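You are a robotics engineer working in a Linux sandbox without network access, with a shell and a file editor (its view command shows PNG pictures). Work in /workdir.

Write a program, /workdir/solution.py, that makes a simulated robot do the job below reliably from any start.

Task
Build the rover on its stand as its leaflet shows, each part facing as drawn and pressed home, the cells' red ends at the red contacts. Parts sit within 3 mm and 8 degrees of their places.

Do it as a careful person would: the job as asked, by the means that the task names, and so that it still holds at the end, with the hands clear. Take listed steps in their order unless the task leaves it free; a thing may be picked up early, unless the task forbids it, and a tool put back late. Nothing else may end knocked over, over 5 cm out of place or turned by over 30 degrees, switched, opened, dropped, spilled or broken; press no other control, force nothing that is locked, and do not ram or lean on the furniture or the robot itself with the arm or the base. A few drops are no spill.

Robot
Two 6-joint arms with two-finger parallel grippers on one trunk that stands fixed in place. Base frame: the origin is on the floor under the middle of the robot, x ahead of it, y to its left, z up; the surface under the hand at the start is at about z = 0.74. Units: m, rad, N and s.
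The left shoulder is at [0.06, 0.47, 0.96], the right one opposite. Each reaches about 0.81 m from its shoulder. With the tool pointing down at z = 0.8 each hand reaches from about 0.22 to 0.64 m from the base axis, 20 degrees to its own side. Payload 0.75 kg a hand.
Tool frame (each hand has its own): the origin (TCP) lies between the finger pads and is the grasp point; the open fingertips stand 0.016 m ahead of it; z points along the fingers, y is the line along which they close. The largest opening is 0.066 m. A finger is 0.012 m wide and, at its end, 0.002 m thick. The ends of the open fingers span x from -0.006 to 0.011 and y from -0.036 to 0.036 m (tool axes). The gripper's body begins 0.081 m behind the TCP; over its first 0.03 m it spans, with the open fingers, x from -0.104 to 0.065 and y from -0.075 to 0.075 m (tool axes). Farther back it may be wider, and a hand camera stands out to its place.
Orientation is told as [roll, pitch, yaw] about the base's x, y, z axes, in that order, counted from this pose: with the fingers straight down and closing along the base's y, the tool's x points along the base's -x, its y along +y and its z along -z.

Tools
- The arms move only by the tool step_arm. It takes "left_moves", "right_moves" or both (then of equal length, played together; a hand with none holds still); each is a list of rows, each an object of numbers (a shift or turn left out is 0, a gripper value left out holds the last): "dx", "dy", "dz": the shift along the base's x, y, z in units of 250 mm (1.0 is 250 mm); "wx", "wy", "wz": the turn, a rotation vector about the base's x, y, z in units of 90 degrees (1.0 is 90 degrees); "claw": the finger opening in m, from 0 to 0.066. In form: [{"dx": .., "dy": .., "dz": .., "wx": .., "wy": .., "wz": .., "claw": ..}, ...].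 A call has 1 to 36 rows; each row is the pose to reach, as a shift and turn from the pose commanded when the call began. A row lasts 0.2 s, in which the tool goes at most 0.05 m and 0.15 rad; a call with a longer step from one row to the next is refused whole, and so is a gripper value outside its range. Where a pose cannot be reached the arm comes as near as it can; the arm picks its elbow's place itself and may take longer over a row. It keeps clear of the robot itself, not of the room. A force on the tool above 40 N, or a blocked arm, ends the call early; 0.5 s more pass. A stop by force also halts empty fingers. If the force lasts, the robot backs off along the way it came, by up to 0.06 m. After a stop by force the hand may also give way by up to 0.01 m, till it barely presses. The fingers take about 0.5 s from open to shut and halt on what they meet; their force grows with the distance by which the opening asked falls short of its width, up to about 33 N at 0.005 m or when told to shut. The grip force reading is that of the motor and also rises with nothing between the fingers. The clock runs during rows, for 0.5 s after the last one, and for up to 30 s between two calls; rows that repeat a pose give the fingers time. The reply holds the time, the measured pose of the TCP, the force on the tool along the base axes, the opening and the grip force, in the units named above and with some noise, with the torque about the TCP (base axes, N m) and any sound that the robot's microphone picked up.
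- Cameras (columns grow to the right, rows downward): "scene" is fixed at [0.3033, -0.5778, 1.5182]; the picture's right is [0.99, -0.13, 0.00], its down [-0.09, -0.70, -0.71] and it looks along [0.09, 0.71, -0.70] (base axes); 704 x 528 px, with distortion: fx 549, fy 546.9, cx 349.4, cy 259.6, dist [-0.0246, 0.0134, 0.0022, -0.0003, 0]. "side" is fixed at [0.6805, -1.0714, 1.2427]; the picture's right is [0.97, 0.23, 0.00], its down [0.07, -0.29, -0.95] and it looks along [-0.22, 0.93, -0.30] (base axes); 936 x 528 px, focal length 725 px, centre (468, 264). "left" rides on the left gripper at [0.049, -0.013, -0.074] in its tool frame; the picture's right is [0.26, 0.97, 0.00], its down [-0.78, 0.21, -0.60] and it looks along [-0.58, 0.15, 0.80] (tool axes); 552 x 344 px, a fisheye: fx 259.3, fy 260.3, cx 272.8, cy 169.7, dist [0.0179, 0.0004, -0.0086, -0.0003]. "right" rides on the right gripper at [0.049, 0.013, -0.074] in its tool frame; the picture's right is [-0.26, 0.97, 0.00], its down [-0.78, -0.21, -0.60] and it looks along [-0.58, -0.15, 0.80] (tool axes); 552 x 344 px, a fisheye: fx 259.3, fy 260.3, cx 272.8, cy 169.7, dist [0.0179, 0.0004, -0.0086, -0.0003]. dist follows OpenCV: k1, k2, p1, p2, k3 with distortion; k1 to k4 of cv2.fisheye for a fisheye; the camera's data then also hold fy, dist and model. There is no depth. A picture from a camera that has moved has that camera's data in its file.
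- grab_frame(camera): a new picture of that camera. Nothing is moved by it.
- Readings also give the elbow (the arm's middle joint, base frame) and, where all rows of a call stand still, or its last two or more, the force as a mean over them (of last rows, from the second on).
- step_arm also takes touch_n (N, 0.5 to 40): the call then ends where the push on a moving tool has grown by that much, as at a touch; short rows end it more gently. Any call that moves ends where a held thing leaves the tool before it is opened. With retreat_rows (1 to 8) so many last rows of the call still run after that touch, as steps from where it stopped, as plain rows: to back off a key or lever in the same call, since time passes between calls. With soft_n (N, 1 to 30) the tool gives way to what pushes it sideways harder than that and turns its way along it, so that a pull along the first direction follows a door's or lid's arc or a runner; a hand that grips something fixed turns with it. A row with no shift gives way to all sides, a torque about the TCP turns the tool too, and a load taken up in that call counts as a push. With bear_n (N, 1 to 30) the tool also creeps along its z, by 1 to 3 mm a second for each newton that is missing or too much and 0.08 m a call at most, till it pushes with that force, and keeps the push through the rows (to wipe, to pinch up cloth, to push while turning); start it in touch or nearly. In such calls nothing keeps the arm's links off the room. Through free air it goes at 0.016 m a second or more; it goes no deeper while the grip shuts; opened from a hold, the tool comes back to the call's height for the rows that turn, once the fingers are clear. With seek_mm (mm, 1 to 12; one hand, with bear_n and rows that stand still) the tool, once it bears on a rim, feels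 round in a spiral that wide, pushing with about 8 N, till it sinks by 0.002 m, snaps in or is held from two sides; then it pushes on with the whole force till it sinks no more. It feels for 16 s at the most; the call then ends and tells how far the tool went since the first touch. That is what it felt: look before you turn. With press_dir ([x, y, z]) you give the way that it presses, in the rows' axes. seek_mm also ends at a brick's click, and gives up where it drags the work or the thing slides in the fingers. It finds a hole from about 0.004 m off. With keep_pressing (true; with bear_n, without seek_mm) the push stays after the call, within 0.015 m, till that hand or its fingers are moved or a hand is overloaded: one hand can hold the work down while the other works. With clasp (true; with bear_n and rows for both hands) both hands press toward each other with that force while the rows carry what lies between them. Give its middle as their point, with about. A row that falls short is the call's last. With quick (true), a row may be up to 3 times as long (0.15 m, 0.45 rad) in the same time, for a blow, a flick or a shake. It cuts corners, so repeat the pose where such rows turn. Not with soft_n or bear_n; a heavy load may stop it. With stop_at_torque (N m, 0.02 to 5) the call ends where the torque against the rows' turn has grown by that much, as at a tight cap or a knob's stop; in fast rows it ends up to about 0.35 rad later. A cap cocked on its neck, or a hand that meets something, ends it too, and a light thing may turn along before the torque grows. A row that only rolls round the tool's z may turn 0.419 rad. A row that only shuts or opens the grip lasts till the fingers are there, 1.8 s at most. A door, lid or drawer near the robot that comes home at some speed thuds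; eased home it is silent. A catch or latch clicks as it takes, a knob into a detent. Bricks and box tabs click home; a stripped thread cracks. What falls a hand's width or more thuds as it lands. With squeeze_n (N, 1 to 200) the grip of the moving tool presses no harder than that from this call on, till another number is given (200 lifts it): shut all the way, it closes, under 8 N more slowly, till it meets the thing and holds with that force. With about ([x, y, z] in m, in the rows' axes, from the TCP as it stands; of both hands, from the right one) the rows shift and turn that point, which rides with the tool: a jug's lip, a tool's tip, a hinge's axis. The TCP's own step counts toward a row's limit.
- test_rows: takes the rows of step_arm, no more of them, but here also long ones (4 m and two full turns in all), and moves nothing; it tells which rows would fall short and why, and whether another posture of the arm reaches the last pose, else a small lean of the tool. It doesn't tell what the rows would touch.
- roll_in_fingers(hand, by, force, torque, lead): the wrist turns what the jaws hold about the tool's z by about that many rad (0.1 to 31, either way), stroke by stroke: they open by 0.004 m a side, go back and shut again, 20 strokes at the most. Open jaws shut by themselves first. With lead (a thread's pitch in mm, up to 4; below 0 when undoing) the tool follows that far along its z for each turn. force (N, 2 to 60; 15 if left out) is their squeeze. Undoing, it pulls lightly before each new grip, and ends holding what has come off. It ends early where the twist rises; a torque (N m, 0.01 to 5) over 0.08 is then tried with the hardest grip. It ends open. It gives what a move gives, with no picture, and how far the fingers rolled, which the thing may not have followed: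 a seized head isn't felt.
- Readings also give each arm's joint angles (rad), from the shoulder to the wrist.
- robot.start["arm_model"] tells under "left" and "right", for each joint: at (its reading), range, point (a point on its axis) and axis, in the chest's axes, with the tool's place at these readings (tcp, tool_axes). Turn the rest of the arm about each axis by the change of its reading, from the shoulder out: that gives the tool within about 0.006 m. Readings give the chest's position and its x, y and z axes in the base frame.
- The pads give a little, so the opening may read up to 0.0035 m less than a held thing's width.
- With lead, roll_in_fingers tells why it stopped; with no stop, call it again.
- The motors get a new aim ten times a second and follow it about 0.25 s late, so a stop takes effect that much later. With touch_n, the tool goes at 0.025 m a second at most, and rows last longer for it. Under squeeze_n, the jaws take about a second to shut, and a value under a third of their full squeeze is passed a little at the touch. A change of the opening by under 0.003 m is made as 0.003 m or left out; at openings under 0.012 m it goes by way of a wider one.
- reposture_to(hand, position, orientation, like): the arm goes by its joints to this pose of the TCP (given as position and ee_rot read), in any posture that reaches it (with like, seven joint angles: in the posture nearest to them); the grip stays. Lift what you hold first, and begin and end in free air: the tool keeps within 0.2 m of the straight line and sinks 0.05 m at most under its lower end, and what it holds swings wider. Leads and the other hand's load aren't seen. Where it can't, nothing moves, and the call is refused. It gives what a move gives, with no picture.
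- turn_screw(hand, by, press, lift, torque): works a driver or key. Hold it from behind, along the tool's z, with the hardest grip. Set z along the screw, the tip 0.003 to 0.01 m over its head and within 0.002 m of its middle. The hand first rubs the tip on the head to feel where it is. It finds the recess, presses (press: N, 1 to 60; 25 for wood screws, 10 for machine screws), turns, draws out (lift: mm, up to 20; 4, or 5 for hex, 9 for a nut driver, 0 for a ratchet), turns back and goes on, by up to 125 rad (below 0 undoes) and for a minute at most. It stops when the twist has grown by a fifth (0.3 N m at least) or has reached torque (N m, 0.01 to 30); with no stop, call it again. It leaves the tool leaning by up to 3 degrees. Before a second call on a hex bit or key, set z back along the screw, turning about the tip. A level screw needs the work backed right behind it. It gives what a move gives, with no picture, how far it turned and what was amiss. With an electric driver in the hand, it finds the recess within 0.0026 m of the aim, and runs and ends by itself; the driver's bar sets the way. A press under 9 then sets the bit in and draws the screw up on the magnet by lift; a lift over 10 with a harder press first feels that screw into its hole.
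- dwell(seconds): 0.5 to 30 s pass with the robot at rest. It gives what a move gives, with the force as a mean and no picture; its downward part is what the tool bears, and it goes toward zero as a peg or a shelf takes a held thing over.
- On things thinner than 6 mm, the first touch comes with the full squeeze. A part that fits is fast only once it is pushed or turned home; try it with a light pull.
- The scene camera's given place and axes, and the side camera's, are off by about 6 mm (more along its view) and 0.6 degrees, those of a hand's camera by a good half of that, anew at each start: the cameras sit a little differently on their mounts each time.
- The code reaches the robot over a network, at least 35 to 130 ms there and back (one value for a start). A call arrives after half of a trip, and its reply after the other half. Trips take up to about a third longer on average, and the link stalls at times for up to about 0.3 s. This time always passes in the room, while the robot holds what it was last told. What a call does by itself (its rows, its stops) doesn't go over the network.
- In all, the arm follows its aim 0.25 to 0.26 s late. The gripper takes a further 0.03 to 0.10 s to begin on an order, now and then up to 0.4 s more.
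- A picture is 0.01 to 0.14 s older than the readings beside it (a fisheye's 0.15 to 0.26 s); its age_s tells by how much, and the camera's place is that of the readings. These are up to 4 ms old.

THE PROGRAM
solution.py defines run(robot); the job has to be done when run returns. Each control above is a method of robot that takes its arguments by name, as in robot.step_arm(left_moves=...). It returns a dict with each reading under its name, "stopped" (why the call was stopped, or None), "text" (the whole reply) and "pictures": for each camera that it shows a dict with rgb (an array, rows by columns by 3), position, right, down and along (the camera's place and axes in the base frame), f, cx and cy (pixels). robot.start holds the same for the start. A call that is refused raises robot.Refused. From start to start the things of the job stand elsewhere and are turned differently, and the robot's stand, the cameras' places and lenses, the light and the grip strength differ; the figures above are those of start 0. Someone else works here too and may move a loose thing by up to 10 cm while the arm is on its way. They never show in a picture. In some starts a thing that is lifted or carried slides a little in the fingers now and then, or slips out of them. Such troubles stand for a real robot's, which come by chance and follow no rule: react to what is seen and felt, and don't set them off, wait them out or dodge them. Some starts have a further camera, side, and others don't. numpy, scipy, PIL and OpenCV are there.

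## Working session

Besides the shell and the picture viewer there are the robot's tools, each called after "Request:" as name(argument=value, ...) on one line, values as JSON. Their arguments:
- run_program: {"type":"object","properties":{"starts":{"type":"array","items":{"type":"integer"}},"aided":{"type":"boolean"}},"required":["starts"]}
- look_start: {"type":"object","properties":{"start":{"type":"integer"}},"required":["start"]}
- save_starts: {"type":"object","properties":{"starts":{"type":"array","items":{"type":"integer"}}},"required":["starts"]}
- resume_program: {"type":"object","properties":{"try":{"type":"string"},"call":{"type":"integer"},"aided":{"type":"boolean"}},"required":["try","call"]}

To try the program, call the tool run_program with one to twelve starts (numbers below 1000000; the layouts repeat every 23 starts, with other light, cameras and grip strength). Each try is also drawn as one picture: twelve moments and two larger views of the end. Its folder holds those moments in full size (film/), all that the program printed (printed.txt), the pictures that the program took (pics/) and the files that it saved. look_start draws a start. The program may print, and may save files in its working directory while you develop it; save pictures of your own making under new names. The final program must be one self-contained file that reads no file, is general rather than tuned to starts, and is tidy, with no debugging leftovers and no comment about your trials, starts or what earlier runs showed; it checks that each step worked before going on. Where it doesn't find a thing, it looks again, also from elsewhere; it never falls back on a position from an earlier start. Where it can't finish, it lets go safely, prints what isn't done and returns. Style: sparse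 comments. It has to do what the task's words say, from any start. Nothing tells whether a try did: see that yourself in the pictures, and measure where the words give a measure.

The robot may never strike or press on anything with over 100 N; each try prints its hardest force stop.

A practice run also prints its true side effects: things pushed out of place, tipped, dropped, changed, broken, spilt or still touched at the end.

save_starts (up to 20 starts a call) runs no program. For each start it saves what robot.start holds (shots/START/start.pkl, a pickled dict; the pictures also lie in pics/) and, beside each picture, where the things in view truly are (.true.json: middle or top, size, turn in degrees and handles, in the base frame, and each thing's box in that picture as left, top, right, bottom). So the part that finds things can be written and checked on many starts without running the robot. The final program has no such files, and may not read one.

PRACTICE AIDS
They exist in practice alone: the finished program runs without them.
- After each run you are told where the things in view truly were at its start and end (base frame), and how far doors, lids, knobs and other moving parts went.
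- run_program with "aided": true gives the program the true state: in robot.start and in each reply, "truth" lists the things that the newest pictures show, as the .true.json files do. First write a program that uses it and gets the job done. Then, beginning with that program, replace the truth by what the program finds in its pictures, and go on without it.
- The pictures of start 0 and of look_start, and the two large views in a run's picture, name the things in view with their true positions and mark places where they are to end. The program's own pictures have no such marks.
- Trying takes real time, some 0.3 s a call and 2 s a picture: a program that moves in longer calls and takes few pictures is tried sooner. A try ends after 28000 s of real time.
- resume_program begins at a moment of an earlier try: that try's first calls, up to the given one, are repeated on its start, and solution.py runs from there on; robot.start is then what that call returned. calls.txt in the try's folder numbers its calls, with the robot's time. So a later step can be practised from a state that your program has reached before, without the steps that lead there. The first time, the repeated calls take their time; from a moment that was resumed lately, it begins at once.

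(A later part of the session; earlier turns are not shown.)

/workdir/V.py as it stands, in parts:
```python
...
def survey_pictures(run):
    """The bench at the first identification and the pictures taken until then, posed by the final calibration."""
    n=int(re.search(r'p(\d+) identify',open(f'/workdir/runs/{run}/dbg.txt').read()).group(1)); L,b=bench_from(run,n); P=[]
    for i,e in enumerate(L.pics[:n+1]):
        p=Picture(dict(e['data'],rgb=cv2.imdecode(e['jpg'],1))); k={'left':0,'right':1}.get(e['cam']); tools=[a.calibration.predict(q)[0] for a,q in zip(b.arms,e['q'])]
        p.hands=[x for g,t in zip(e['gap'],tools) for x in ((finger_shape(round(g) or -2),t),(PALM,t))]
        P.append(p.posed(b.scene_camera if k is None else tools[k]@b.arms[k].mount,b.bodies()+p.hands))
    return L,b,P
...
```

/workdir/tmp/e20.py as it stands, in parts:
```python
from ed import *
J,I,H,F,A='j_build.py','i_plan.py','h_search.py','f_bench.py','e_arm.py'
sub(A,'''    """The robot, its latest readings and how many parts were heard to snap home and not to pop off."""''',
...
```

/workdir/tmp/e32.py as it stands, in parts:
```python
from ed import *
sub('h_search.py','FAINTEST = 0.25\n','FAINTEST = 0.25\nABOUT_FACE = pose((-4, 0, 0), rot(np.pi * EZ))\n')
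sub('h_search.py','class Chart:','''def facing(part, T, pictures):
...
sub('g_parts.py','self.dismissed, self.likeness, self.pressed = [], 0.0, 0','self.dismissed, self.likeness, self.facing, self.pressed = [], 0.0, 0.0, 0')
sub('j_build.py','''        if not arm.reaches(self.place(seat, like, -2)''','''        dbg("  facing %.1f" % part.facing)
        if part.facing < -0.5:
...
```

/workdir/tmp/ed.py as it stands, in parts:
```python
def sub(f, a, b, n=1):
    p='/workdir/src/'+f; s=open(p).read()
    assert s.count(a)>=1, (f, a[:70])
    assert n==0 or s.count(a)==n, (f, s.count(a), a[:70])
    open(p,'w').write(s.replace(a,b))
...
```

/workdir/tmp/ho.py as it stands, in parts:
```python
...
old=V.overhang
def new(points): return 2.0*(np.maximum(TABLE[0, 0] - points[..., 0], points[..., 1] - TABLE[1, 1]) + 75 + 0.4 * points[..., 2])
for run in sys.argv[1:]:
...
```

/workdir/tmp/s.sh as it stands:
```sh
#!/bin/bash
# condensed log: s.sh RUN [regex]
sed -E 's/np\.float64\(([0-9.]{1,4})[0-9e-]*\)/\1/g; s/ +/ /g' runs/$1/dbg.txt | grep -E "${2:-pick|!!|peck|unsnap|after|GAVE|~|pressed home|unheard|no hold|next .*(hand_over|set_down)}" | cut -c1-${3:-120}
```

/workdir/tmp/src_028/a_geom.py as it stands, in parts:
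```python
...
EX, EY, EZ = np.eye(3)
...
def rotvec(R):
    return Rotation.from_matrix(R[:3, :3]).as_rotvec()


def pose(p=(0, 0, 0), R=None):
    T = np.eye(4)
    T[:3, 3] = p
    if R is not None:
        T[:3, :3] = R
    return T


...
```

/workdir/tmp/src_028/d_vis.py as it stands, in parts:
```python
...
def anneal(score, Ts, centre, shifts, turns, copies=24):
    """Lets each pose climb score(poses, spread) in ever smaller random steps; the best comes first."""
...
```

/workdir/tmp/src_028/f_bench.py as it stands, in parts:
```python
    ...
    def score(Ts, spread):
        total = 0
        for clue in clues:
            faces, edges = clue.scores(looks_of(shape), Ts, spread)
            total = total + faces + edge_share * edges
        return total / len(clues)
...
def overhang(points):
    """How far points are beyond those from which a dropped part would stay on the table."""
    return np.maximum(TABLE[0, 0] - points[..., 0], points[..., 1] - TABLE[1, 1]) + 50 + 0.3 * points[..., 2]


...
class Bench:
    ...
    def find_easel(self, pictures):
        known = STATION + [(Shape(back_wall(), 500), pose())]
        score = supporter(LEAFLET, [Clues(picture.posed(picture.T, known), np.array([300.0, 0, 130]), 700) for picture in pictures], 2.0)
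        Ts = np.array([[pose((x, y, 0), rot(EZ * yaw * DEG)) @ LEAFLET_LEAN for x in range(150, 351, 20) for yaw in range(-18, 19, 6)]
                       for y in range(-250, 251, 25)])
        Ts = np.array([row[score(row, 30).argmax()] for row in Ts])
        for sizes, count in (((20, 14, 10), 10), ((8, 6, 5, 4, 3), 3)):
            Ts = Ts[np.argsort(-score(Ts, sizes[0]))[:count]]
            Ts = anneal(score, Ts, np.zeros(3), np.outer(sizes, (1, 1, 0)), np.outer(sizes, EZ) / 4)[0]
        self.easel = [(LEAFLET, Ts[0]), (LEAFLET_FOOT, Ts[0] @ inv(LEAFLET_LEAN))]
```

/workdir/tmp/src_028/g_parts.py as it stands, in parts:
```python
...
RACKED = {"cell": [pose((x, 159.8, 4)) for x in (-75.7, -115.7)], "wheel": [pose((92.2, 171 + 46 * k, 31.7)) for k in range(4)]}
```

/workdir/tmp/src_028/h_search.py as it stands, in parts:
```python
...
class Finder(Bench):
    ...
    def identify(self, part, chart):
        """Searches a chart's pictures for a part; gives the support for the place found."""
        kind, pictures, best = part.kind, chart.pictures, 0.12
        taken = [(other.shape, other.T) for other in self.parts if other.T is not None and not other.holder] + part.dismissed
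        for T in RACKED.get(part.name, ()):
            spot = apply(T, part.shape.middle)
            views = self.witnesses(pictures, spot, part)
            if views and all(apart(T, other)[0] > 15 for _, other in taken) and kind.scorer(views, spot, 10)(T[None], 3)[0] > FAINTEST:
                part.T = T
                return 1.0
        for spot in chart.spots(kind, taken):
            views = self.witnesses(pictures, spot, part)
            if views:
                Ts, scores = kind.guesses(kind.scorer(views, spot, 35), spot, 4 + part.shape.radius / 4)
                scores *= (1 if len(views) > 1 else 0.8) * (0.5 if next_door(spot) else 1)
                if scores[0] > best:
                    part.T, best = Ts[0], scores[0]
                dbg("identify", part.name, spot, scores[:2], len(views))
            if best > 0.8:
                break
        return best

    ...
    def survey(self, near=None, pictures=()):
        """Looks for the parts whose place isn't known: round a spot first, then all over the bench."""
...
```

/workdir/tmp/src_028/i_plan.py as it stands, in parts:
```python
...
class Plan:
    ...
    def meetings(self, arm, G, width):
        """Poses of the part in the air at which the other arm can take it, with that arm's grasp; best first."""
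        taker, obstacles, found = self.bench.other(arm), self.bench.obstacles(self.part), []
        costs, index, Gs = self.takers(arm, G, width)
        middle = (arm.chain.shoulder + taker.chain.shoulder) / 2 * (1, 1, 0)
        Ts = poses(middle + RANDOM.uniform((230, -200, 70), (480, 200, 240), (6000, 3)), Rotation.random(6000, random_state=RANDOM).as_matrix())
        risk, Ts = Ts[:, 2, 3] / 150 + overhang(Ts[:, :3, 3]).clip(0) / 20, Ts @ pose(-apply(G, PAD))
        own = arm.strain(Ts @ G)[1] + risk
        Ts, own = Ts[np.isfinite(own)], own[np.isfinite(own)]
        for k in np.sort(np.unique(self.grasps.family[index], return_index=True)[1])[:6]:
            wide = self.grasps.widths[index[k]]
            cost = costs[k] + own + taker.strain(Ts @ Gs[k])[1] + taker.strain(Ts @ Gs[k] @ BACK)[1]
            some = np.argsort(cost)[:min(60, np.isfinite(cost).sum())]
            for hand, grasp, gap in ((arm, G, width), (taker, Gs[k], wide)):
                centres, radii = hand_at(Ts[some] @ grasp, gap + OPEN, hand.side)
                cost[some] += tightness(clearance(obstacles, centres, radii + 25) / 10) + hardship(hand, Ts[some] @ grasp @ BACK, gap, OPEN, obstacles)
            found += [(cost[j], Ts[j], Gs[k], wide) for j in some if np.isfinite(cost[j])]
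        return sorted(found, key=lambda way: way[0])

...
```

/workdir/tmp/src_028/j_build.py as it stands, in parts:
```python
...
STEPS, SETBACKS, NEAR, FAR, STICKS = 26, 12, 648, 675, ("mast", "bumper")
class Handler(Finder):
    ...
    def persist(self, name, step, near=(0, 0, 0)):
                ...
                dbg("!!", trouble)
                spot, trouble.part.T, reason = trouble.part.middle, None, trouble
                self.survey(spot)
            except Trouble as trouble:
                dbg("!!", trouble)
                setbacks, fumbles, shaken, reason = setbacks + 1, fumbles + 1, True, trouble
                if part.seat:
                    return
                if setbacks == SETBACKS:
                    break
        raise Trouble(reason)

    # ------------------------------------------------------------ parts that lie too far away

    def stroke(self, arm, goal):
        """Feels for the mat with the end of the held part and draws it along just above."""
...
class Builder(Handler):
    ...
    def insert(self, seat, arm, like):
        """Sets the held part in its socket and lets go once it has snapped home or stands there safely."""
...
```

```bash
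cd /workdir/tmp; python - <<'E'
from ed import *
sub('f_bench.py','''        for sizes, count in (((20, 14, 10), 10), ((8, 6, 5, 4, 3), 3)):
            Ts = Ts[np.argsort(-score(Ts, sizes[0]))[:count]]
            Ts = anneal(score, Ts, np.zeros(3), np.outer(sizes, (1, 1, 0)), np.outer(sizes, EZ) / 4)[0]
''','''        for sizes, count in (((20, 14, 10), 10), ((12, 10, 8), 5), ((8, 6, 5, 4, 3), 3)):
            # The leaflet's long edges fit wherever it stands along them, so that is tried out anew each time.
            Ts = np.concatenate([Ts, [Ts[0] @ pose(y * EY) for y in range(-150, 151, 10)]])
            Ts = Ts[np.argsort(-score(Ts, sizes[0]))[:count]]
            Ts = anneal(score, Ts, np.zeros(3), np.outer(sizes, (1, 1, 0)), np.outer(sizes, EZ) / 4)[0]
''')
sub('f_bench.py','+ 50 + 0.3 * points[..., 2]','+ 75 + 0.4 * points[..., 2]')
sub('i_plan.py','overhang(Ts[:, :3, 3]).clip(0) / 20','overhang(Ts[:, :3, 3]).clip(0) / 12')
sub('h_search.py','            if best > 0.8:\n','            if best > 1.1:\n')
sub('j_build.py','''                if setbacks == SETBACKS:
                    break
''','''                if setbacks == SETBACKS:
                    break
                if setbacks == SETBACKS // 2 and not any(arm.load for arm in self.arms) and name not in RACKED:
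                    # What can't be taken time after time may only look like the part.
                    part.dismissed, part.T = [(part.shape, part.T)], None
                    self.survey()
''')
E
cd ..; cat > tmp/ez3.py <<'E'
import sys; sys.path.insert(0,'/workdir')
from V import *
for run in sys.argv[1:]:
    L,b,P=survey_pictures(run); out=[]; t=time.time()
    for k in range(4):
        b.find_easel(P[:9]); T=b.easel[1][1]; out.append((*T[:2,3].round().astype(int).tolist(),round(np.degrees(rotvec(T)[2]))))
    print(L.n%23,run,out,'%.1f'%((time.time()-t)/4),flush=True)
E
ls -d runs/02[5678]* | xargs -n1 basename > tmp/rl.txt; (OMP_NUM_THREADS=1 python tmp/ez3.py $(head -16 tmp/rl.txt) > tmp/h1.txt & OMP_NUM_THREADS=1 python tmp/ez3.py $(tail -n +17 tmp/rl.txt) > tmp/h2.txt; wait); cat tmp/h1.txt tmp/h2.txt | sort -n
```

```text
1 025_start70 [(267, 92, -11), (270, 90, -11), (266, 89, -10), (268, 91, -11)] 2.5
1 027_start93 [(269, 88, -10), (270, 87, -10), (270, 87, -10), (270, 88, -10)] 2.2
1 028_start116 [(270, 88, -10), (272, 88, -10), (271, 88, -10), (271, 88, -10)] 2.1
2 025_start71 [(267, 64, 5), (268, 64, 5), (268, 64, 5), (268, 64, 5)] 2.2
3 025_start72 [(242, 31, -3), (242, 30, -3), (242, 30, -3), (242, 31, -3)] 2.3
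3 027_start95 [(241, 38, -4), (242, 37, -4), (242, 38, -4), (243, 38, -4)] 1.9
3 028_start118 [(242, 32, -3), (241, 32, -3), (240, 33, -3), (240, 33, -3)] 2.0
4 027_start96 [(172, 67, -3), (173, 67, -3), (173, 68, -3), (172, 68, -3)] 1.8
4 028_start119 [(169, 69, -3), (169, 68, -2), (169, 69, -3), (169, 69, -3)] 2.3
5 025_start74 [(230, 7, 6), (230, 7, 6), (230, 7, 6), (231, 7, 6)] 2.1
6 027_start98 [(202, 76, -1), (201, 77, -1), (201, 79, -1), (201, 76, -1)] 1.9
6 028_start121 [(203, 84, -3), (202, 83, -3), (202, 83, -3), (202, 82, -2)] 2.2
7 026_start99 [(209, 71, -9), (209, 71, -9), (209, 70, -9), (208, 71, -9)] 2.1
9 025_start78 [(253, 66, -8), (253, 66, -8), (253, 67, -8), (252, 66, -7)] 2.3
9 027_start101 [(251, 65, -8), (251, 65, -7), (252, 65, -7), (252, 66, -8)] 2.5
9 028_start124 [(255, 65, -7), (253, 64, -7), (256, 65, -8), (255, 64, -7)] 2.2
11 026_start103 [(220, -107, -5), (220, -108, -4), (220, -108, -5), (220, -107, -4)] 2.1
12 025_start81 [(202, -10, -3), (200, -9, -3), (201, -7, -4), (202, -8, -4)] 1.9
12 026_start104 [(201, -4, -5), (202, -5, -5), (201, -5, -4), (201, -5, -5)] 1.9
12 028_start127 [(200, -7, -5), (201, -6, -5), (200, -6, -5), (200, -7, -4)] 2.2
13 025_start82 [(261, 19, -8), (260, 19, -8), (262, 22, -9), (261, 20, -9)] 1.9
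13 027_start105 [(263, 23, -10), (262, 24, -10), (262, 24, -10), (262, 23, -10)] 2.1
13 028_start128 [(259, 22, -9), (258, 24, -9), (259, 22, -9), (259, 23, -9)] 2.1
15 026_start107 [(263, 100, -11), (263, 100, -11), (262, 100, -11), (263, 101, -12)] 2.2
16 026_start108 [(248, 22, 8), (249, 22, 8), (247, 23, 8), (248, 22, 8)] 2.3
17 026_start109 [(204, 90, -2), (205, 90, -2), (204, 90, -2), (204, 90, -2)] 2.2
18 026_start110 [(269, -60, 3), (267, -61, 4), (267, -59, 3), (268, -59, 3)] 2.3
20 027_start112 [(245, -32, 4), (244, -32, 4), (244, -32, 4), (245, -30, 4)] 2.1
20 028_start135 [(245, -33, 4), (244, -35, 5), (245, -34, 4), (244, -34, 5)] 2.2
21 026_start113 [(270, -20, 4), (269, -20, 4), (270, -20, 4), (270, -19, 3)] 2.1
22 025_start91 [(253, -24, 8), (252, -25, 8), (253, -25, 9), (252, -24, 8)] 1.7
22 027_start114 [(251, -17, 8), (251, -19, 7), (251, -19, 7), (252, -27, 9)] 2.3
```

```bash
cd /workdir; for r in runs/028*; do [ $r = runs/028_start128 ] && continue; echo "=== $r"; tmp/s.sh $(basename $r) '!!|GAVE|~ stop|rake|thud|pop|stroke .*height|aside|heard: [^s]|peck .* [12]$|unsnapped|pressed home|no hold' 110; done 2>&1 | head -200
```

```text
=== runs/028_start116
 105 c44 p19 rake mast [178.6 109.9 8.8] [(None, 25.0), ('bumper', 14.4)]
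 135 c62 p23 ~ stopped in row 7 (right hand): the held thing left the tool; the commanded pose is now the meas
 140 c62 p23 !! the arm was stopped on its way
 140 c63 p24 !! the bumper has slipped out
 251 c130 p37 stroke bumper left [ 0. 130. 0.] height 0.5
 282 c141 p39 aside bumper left [2.8] [-151.4 261.9 6. ]
 539 c308 p76 !! the lamp isn't where it was seen
 558 c318 p81 rake lamp [206.3 -7.5 6.9] [(None, 25.0), ('bumper', 12.2), ('mast', 18.5)]
 626 c357 p86 stroke bumper right [-91.9 91.9 0. ] height 0.5
 650 c367 p88 aside bumper right [0.4] [ -56.6 -183. 6. ]
 675 c382 p91 !! the lamp can't be reached
 684 c386 p93 !! the lamp can't be reached
 716 c407 p97 aside lamp left [3.3] [ 0.6 165.5 7. ]
 818 c460 p107 unsnapped lamp [ 0.6 -0.5 2.4 -0.4 -1.2 -1.7]
 860 c489 p114 pressed home lamp True 0.9
 995 c573 p133 unsnapped computer [ 0.3 -0.5 2.5 0.2 1.8 -0.1]
1036 c597 p140 pressed home computer True 0.8
1278 c752 p175 !! the range sensor can't be reached
1286 c756 p177 !! the range sensor can't be reached
1293 c760 p179 !! the range sensor can't be reached
1309 c767 p182 rake range sensor [ 212.2 -210.9 7.4] [(None, 25.0), ('bumper', 5.6), ('mast', 12.1)]
1359 c795 p187 stroke bumper right [ -33.6 -125.6 0. ] height -0.7
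1389 c806 p190 !! the range sensor isn't where it was seen
1407 c813 p193 aside bumper right [0.] [ -93.3 -139.7 6. ]
=== runs/028_start118
 108 c44 p19 rake mast [188.3 -0.4 9.1] [(None, 25.0), ('bumper', 21.3)]
 690 c346 p78 stroke bumper left [-25.9 96.6 0. ] height 1.2
 728 c359 p81 !! the mast isn't where it was seen
 743 c366 p84 aside bumper left [2.3] [-129.6 297.1 6. ]
 787 c390 p89 aside mast left [0.4] [-116.9 -63.8 9. ]
1101 c588 p127 unsnapped fuse [ 1.6 -2.6 1.2 1.2 0.9 -0.2]
1108 c593 p129 peck fuse 1
1138 c607 p131 unsnapped fuse [-2.8 -0.6 7.9 -0.1 0. 0.3]
1146 c612 p133 peck fuse 2
1172 c626 p135 unsnapped fuse [-3.1 -1.3 8.9 0.9 12.4 -1.4]
1175 c627 p135 !! the fuse doesn't go in
1219 c659 p141 unsnapped fuse [ 2.2 -1.5 1.8 1.1 -5.1 -0.7]
1226 c664 p143 peck fuse 1
1266 c694 p145 unsnapped fuse [ 1.4 -0.4 0.7 -0. 5.1 -1.1]
1305 c721 p152 pressed home fuse True 1.5
1659 c949 p208 !! the scanner isn't where it was seen
1673 c956 p211 !! the scanner isn't where it was seen
1770 c1019 p228 aside range sensor right [0.] [-113.9 -141.8 7.4]
1953 c1131 p246 !! the range sensor isn't between the fingers
=== runs/028_start119
1384 c904 p199 ~ stopped in row 14 (left hand): the held thing left the tool; the commanded pose is now the me
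1387 c904 p199 !! the arm was stopped on its way
1387 c905 p200 !! the wheel has slipped out
=== runs/028_start121
 182 c101 p30 ~ stopped in row 6 (right hand): the held thing left the tool; the commanded pose is now the mea
 184 c102 p31 !! the cell has slipped out
=== runs/028_start124
 215 c133 p39 rake fuse [ 268.3 -228.4 2.4] [(None, 25.0), ('bumper', 4.9), ('mast', 7.8)]
 263 c161 p44 stroke bumper right [-91.9 -91.9 0. ] height 5.0
 312 c187 p49 aside bumper left [0.1] [ 0.8 213.1 6. ]
 353 c214 p52 !! the fuse can't be reached
 817 c531 p121 ~ stopped in row 16 (left hand): the held thing left the tool; the commanded pose is now the me
 821 c531 p121 !! the arm was stopped on its way
 821 c532 p122 !! the motor board has slipped out
1017 c659 p150 rake range sensor [151.7 39.5 7.4] [(None, 25.0), ('bumper', 25.3), ('mast', 19.9)]
1057 c681 p154 aside mast right [0.] [ -84.8 -110.1 9. ]
1070 c690 p155 !! the mast sat askew in the fingers
1156 c743 p165 stroke mast left [ 33.6 125.6 0. ] height -0.2
1178 c753 p168 !! the range sensor isn't where it was seen
1301 c814 p198 aside mast left [0.3] [ 33.4 113.2 9. ]
1328 c828 p201 rake range sensor [186.3 160.6 7.4] [(None, 25.0), ('bumper', 7.8), ('mast', 6.8)]
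1388 c860 p206 stroke mast left [ 0. 130. 0.] height -0.6
1411 c870 p209 !! the range sensor isn't where it was seen
1427 c877 p212 aside mast left [0.3] [ 29.2 108.5 9. ]
1427 c878 p212 ~ stopped in row 7 (left hand): the held thing left the tool; the commanded pose is now the mea
1431 c878 p212 !! the arm was stopped on its way
1431 c879 p213 !! the mast has slipped out
1464 c901 p220 aside range sensor left [0.] [ 13.5 123.9 7.4]
=== runs/028_start127
 214 c128 p39 !! the fuse can't be reached
 221 c132 p41 !! the fuse can't be reached
 798 c505 p126 rake range sensor [ 135.7 -152.5 10.1] [(None, 25.0), ('bumper', 12.1), ('mast', 12.2)]
 948 c573 p137 stroke bumper right [ 33.6 -125.6 0. ] height 5.4
1003 c602 p142 aside bumper left [0.1] [ -3.8 231. 6. ]
1028 c616 p145 !! the range sensor can't be reached
1036 c620 p147 !! the range sensor can't be reached
1044 c624 p149 !! the range sensor can't be reached
1052 c628 p151 rake range sensor [ 170.4 -277.8 7.4] [(None, 25.0), ('bumper', 10.9), ('mast', 4.6)]
1101 c656 p156 stroke mast right [-25.9 -96.6 0. ] height 0.0
1125 c667 p159 !! the range sensor isn't where it was seen
1147 c675 p162 aside mast right [0.] [ -91.7 -106.1 9. ]
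1225 c721 p169 !! the right hand can't make out the bumper
1238 c729 p172 !! the right hand can't make out the bumper
1242 c731 p173 aside bumper left [0.] [ 5.6 226.5 6. ]
=== runs/028_start135
 516 c329 p83 ~ stopped in row 9 (left hand): the held thing left the tool; the commanded pose is now the meas
 519 c329 p83 !! the arm was stopped on its way
 519 c330 p84 !! the computer has slipped out
 542 c342 p90 !! the computer isn't where it was seen
 725 c460 p119 unsnapped heat sink [ 0.2 0.3 4.4 0.1 0.4 -0.2]
 737 c469 p123 peck heat sink 1
 792 c497 p125 unsnapped heat sink [ 0.1 0.1 3.5 -0.5 2.5 0.5]
 805 c503 p127 peck heat sink 2
 843 c525 p129 unsnapped heat sink [ 0.7 0.8 2.1 0.4 -5.5 -0.2]
 879 c548 p136 pressed home heat sink True 1.1
```

```bash
cd /workdir; ls; wc -l src/*.py; cat build.py; cat t_dev.py; cat tmp/dd.sh; cat tmp/s.sh
```

```text
BA.py
V.py
body.py
build.py
dev.py
lib.py
mkresume.py
models_dev.py
pics
runs
shots
solution.py
src
start0
t_data.py
t_dev.py
t_fuse.py
t_joint.py
t_press.py
tmp
vdev.py
   262 src/a_geom.py
    21 src/a_zcolours.py
    77 src/b_kin.py
   178 src/c_models.py
   379 src/d_vis.py
   345 src/e_arm.py
   315 src/f_bench.py
   206 src/g_parts.py
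   223 src/h_search.py
   315 src/i_plan.py
   527 src/j_build.py
  2848 total
import sys,glob
def source(): return ''.join(open(f).read() for f in sorted(glob.glob('/workdir/src/*.py')))
if __name__=='__main__':
    s=source()
    for f in sys.argv[1:]: s+='\n\n'+open(f).read()
    open('/workdir/solution.py','w').write(s); compile(s,'solution.py','exec'); print(len(s.split('\n')),'lines')
import pickle, time, re, traceback, os, resource
np.set_printoptions(precision=1, suppress=True, linewidth=250)
DEV = dict(b=None, lines=[], pics=[], matches=[], calls=[], shots=[], truth={}, failed=[])
def ang(step): return np.array(step) * [1, 1, 1, 57.3, 57.3, 57.3]
def extra(r):
    return " | ".join(l for l in r["text"].split("\n") if not re.match(r"(t|left_[a-z_ ]+|right_[a-z_ ]+|chest [a-z]+|.* joints allow a turn.*|stops so far):", l))[:300]
def dbg(*a):
    b = DEV["b"]
    if a[0] == "after": a += ("rss", resource.getrusage(0).ru_maxrss // 1000)
    line = "%4.0f c%d p%d " % (b.link.reply["t"], len(DEV["calls"]), len(DEV["pics"]) - 1) + " ".join(str(x) for x in a)
    open("dbg.txt", "a").write(line + "\n")
def dbg_match(part, T, found, pictures, outlines, score):
    ims = []
    for picture, outline in zip(pictures, outlines):
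        X = apply(found, part.shape.middle); c = picture.project(X)[0]; r = 1.25 * part.shape.radius * picture.focal[0] / length(X - picture.T[:3, 3]) + 12; k = 260 / (2 * r)
        M = np.array([[k, 0, 130 - k * c[0]], [0, k, 130 - k * c[1]]]); im = cv2.warpAffine((255 * (picture.rgb / 255.) ** .65).astype(np.uint8), M, (260, 260), flags=cv2.INTER_CUBIC)
        for uv, a in list(zip(outline.pixels @ M[:, :2].T + M[:, 2], outline.weights)): cv2.circle(im, tuple((uv * 16).astype(int)), 10, (0, 255, 0) if a > .4 else (255, 0, 255), -1, cv2.LINE_AA, 4)
        text = "p%d %s %.2f w%.2f" % (len(DEV["pics"]) - 1, part.name, score, outline.weights.mean() if len(outline.weights) else 0)
        cv2.putText(im, text, (3, 14), 0, .42, (0, 0, 0), 3); cv2.putText(im, text, (3, 14), 0, .42, (255, 255, 0), 1); ims.append(im)
    os.makedirs("m", exist_ok=True); cv2.imwrite("m/%03d_%03d.jpg" % (len(DEV["pics"]) - 1, len(DEV["matches"])), np.hstack(ims)[..., ::-1])
    DEV["matches"].append(dict(pic=len(DEV["pics"]) - 1, name=part.name, prior=T, found=found, score=score, cam=[p.T for p in pictures], grey=[p.grey for p in pictures], w=[o.weights.mean() if len(o.weights) else 0 for o in outlines]))
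def dbg_after(b, arm, part, seat, like):
    pictures = [p for p in (b.look(hand, part) for hand in b.arms) if p.sighted]
    if pictures:
        seen, score = b.match(part, part.T, pictures, 2, 3); goal = b.place(seat, pose())
        dbg("after", part.name, bool(part.seat), len(pictures), "%.2f" % score, apply(seen, part.kind.tip) - apply(goal, part.kind.tip), "%.1f" % (part.kind.gap(seen, goal)[1] / DEG), "w", np.array(DEV["matches"][-1]["w"]) * 10)
class TimeUp(Exception): pass
_fill = Builder.fill
def _go_on(self, seat):
    try: _fill(self, seat)
    except Trouble as trouble:
        dbg("GAVE UP", seat.name, trouble); DEV["failed"].append(seat.name); self.finish()
        spare = [p for p in self.parts if p.name == seat.name and not p.seat]
        part = min(spare, key=lambda p: -1 if p.holder else np.inf if p.T is None else length(p.middle - seat.T[:3, 3])); part.seat = "abandoned"
        if part.holder: part.holder.grip(66); part.holder.load = part.holder = None; part.T = None
        if part.T is None: part.T = pose((0, 0, -500))
        if seat.name == "computer": raise
Builder.fill = _go_on
def dbg_step(arm, left, aside, turn, way):
    b = DEV["b"]
    open("steps.txt", "a").write("%4.0f c%d %s left %.1f aside %s turn %s push %.1f F %s lag %s\n" % (b.link.reply["t"], len(DEV["calls"]), arm.name, left, aside, turn * 57.3, arm.push(way), arm.force, arm.lag * 1e3))
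def dbg_sight(arm, b, T, outline, doubt):
    open("sight.txt", "a").write("%4.0f p%d %s doubt %.1f jolted %d step %s n %.0f w %.2f\n" % (b.link.reply["t"], len(DEV["pics"]) - 1, arm.name, doubt, b.link.jolted, ang(between(b.rover, T)), outline.weights.sum(), outline.weights.mean() if len(outline.weights) else 0))
class Spy:
    def __init__(s, robot): s.r, s.start, s.Refused = robot, robot.start, robot.Refused
    def step_arm(s, **k):
        r = s.r.step_arm(**k); DEV["calls"].append((k, {a: v for a, v in r.items() if a not in ("pictures", "truth")})); DEV["shots"].append([a.aim for a in DEV["b"].arms])
        if r["t"] > 3600: raise TimeUp()
        if r["stopped"] or re.search("heard|reach|crack|clear|short", extra(r)): dbg("  ~", r["stopped"], extra(r))
        return r
    def grab_frame(s, camera):
        r = s.r.grab_frame(camera=camera); b = DEV["b"]; DEV["calls"].append((camera, None)); d = r["pictures"][camera]
        DEV["pics"].append(dict(cam=camera, data={k: v for k, v in d.items() if k != "rgb"}, jpg=cv2.imencode(".png", d["rgb"])[1], truth=r.get("truth"), q=[a.q for a in b.arms], gap=[a.gap for a in b.arms], tool=[a.tool for a in b.arms],
                                mount=[a.mount for a in b.arms], scene=b.scene_camera, rover=b.rover, easel=[T for _, T in b.easel], parts=[(p.name, p.T, p.holder and p.holder.name, p.grip, bool(p.seat)) for p in b.parts]))
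        return r
_run, _init = run, Bench.__init__
def _spy_init(self, robot, parts):
    DEV["b"] = self; _init(self, robot, parts)
Bench.__init__ = _spy_init
def run(robot):
    t0 = time.process_time()
    try: _run(Spy(robot))
    except Exception: print(traceback.format_exc()[-900:])
    b = DEV["b"]
    print("t %.0f cpu %.0f pics %d calls %d seated %d" % (b.link.reply["t"], time.process_time() - t0, len(DEV["pics"]), len(DEV["calls"]), sum(isinstance(p.seat, Seat) for p in b.parts)), DEV["failed"], "rss", resource.getrusage(0).ru_maxrss // 1000)
    pickle.dump(dict(aims=DEV["shots"], pics=DEV["pics"], matches=DEV["matches"], calls=DEV["calls"], arms=[dict(mount=a.mount, shoulder=a.chain.shoulder, heading=a.chain.heading, sightings=a.calibration.sightings) for a in b.arms]), open("log.pkl", "wb"))
#!/bin/bash
# dd.sh RUN PIC : dry run into tmp/d_RUN.txt
cd /workdir; OMP_NUM_THREADS=1 timeout 560 python -u tmp/dry.py $1 $2 2>&1 | grep -v "  eyes" | cut -c1-160 > tmp/d_$1.txt
#!/bin/bash
# condensed log: s.sh RUN [regex]
sed -E 's/np\.float64\(([0-9.]{1,4})[0-9e-]*\)/\1/g; s/ +/ /g' runs/$1/dbg.txt | grep -E "${2:-pick|!!|peck|unsnap|after|GAVE|~|pressed home|unheard|no hold|next .*(hand_over|set_down)}" | cut -c1-${3:-120}
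```

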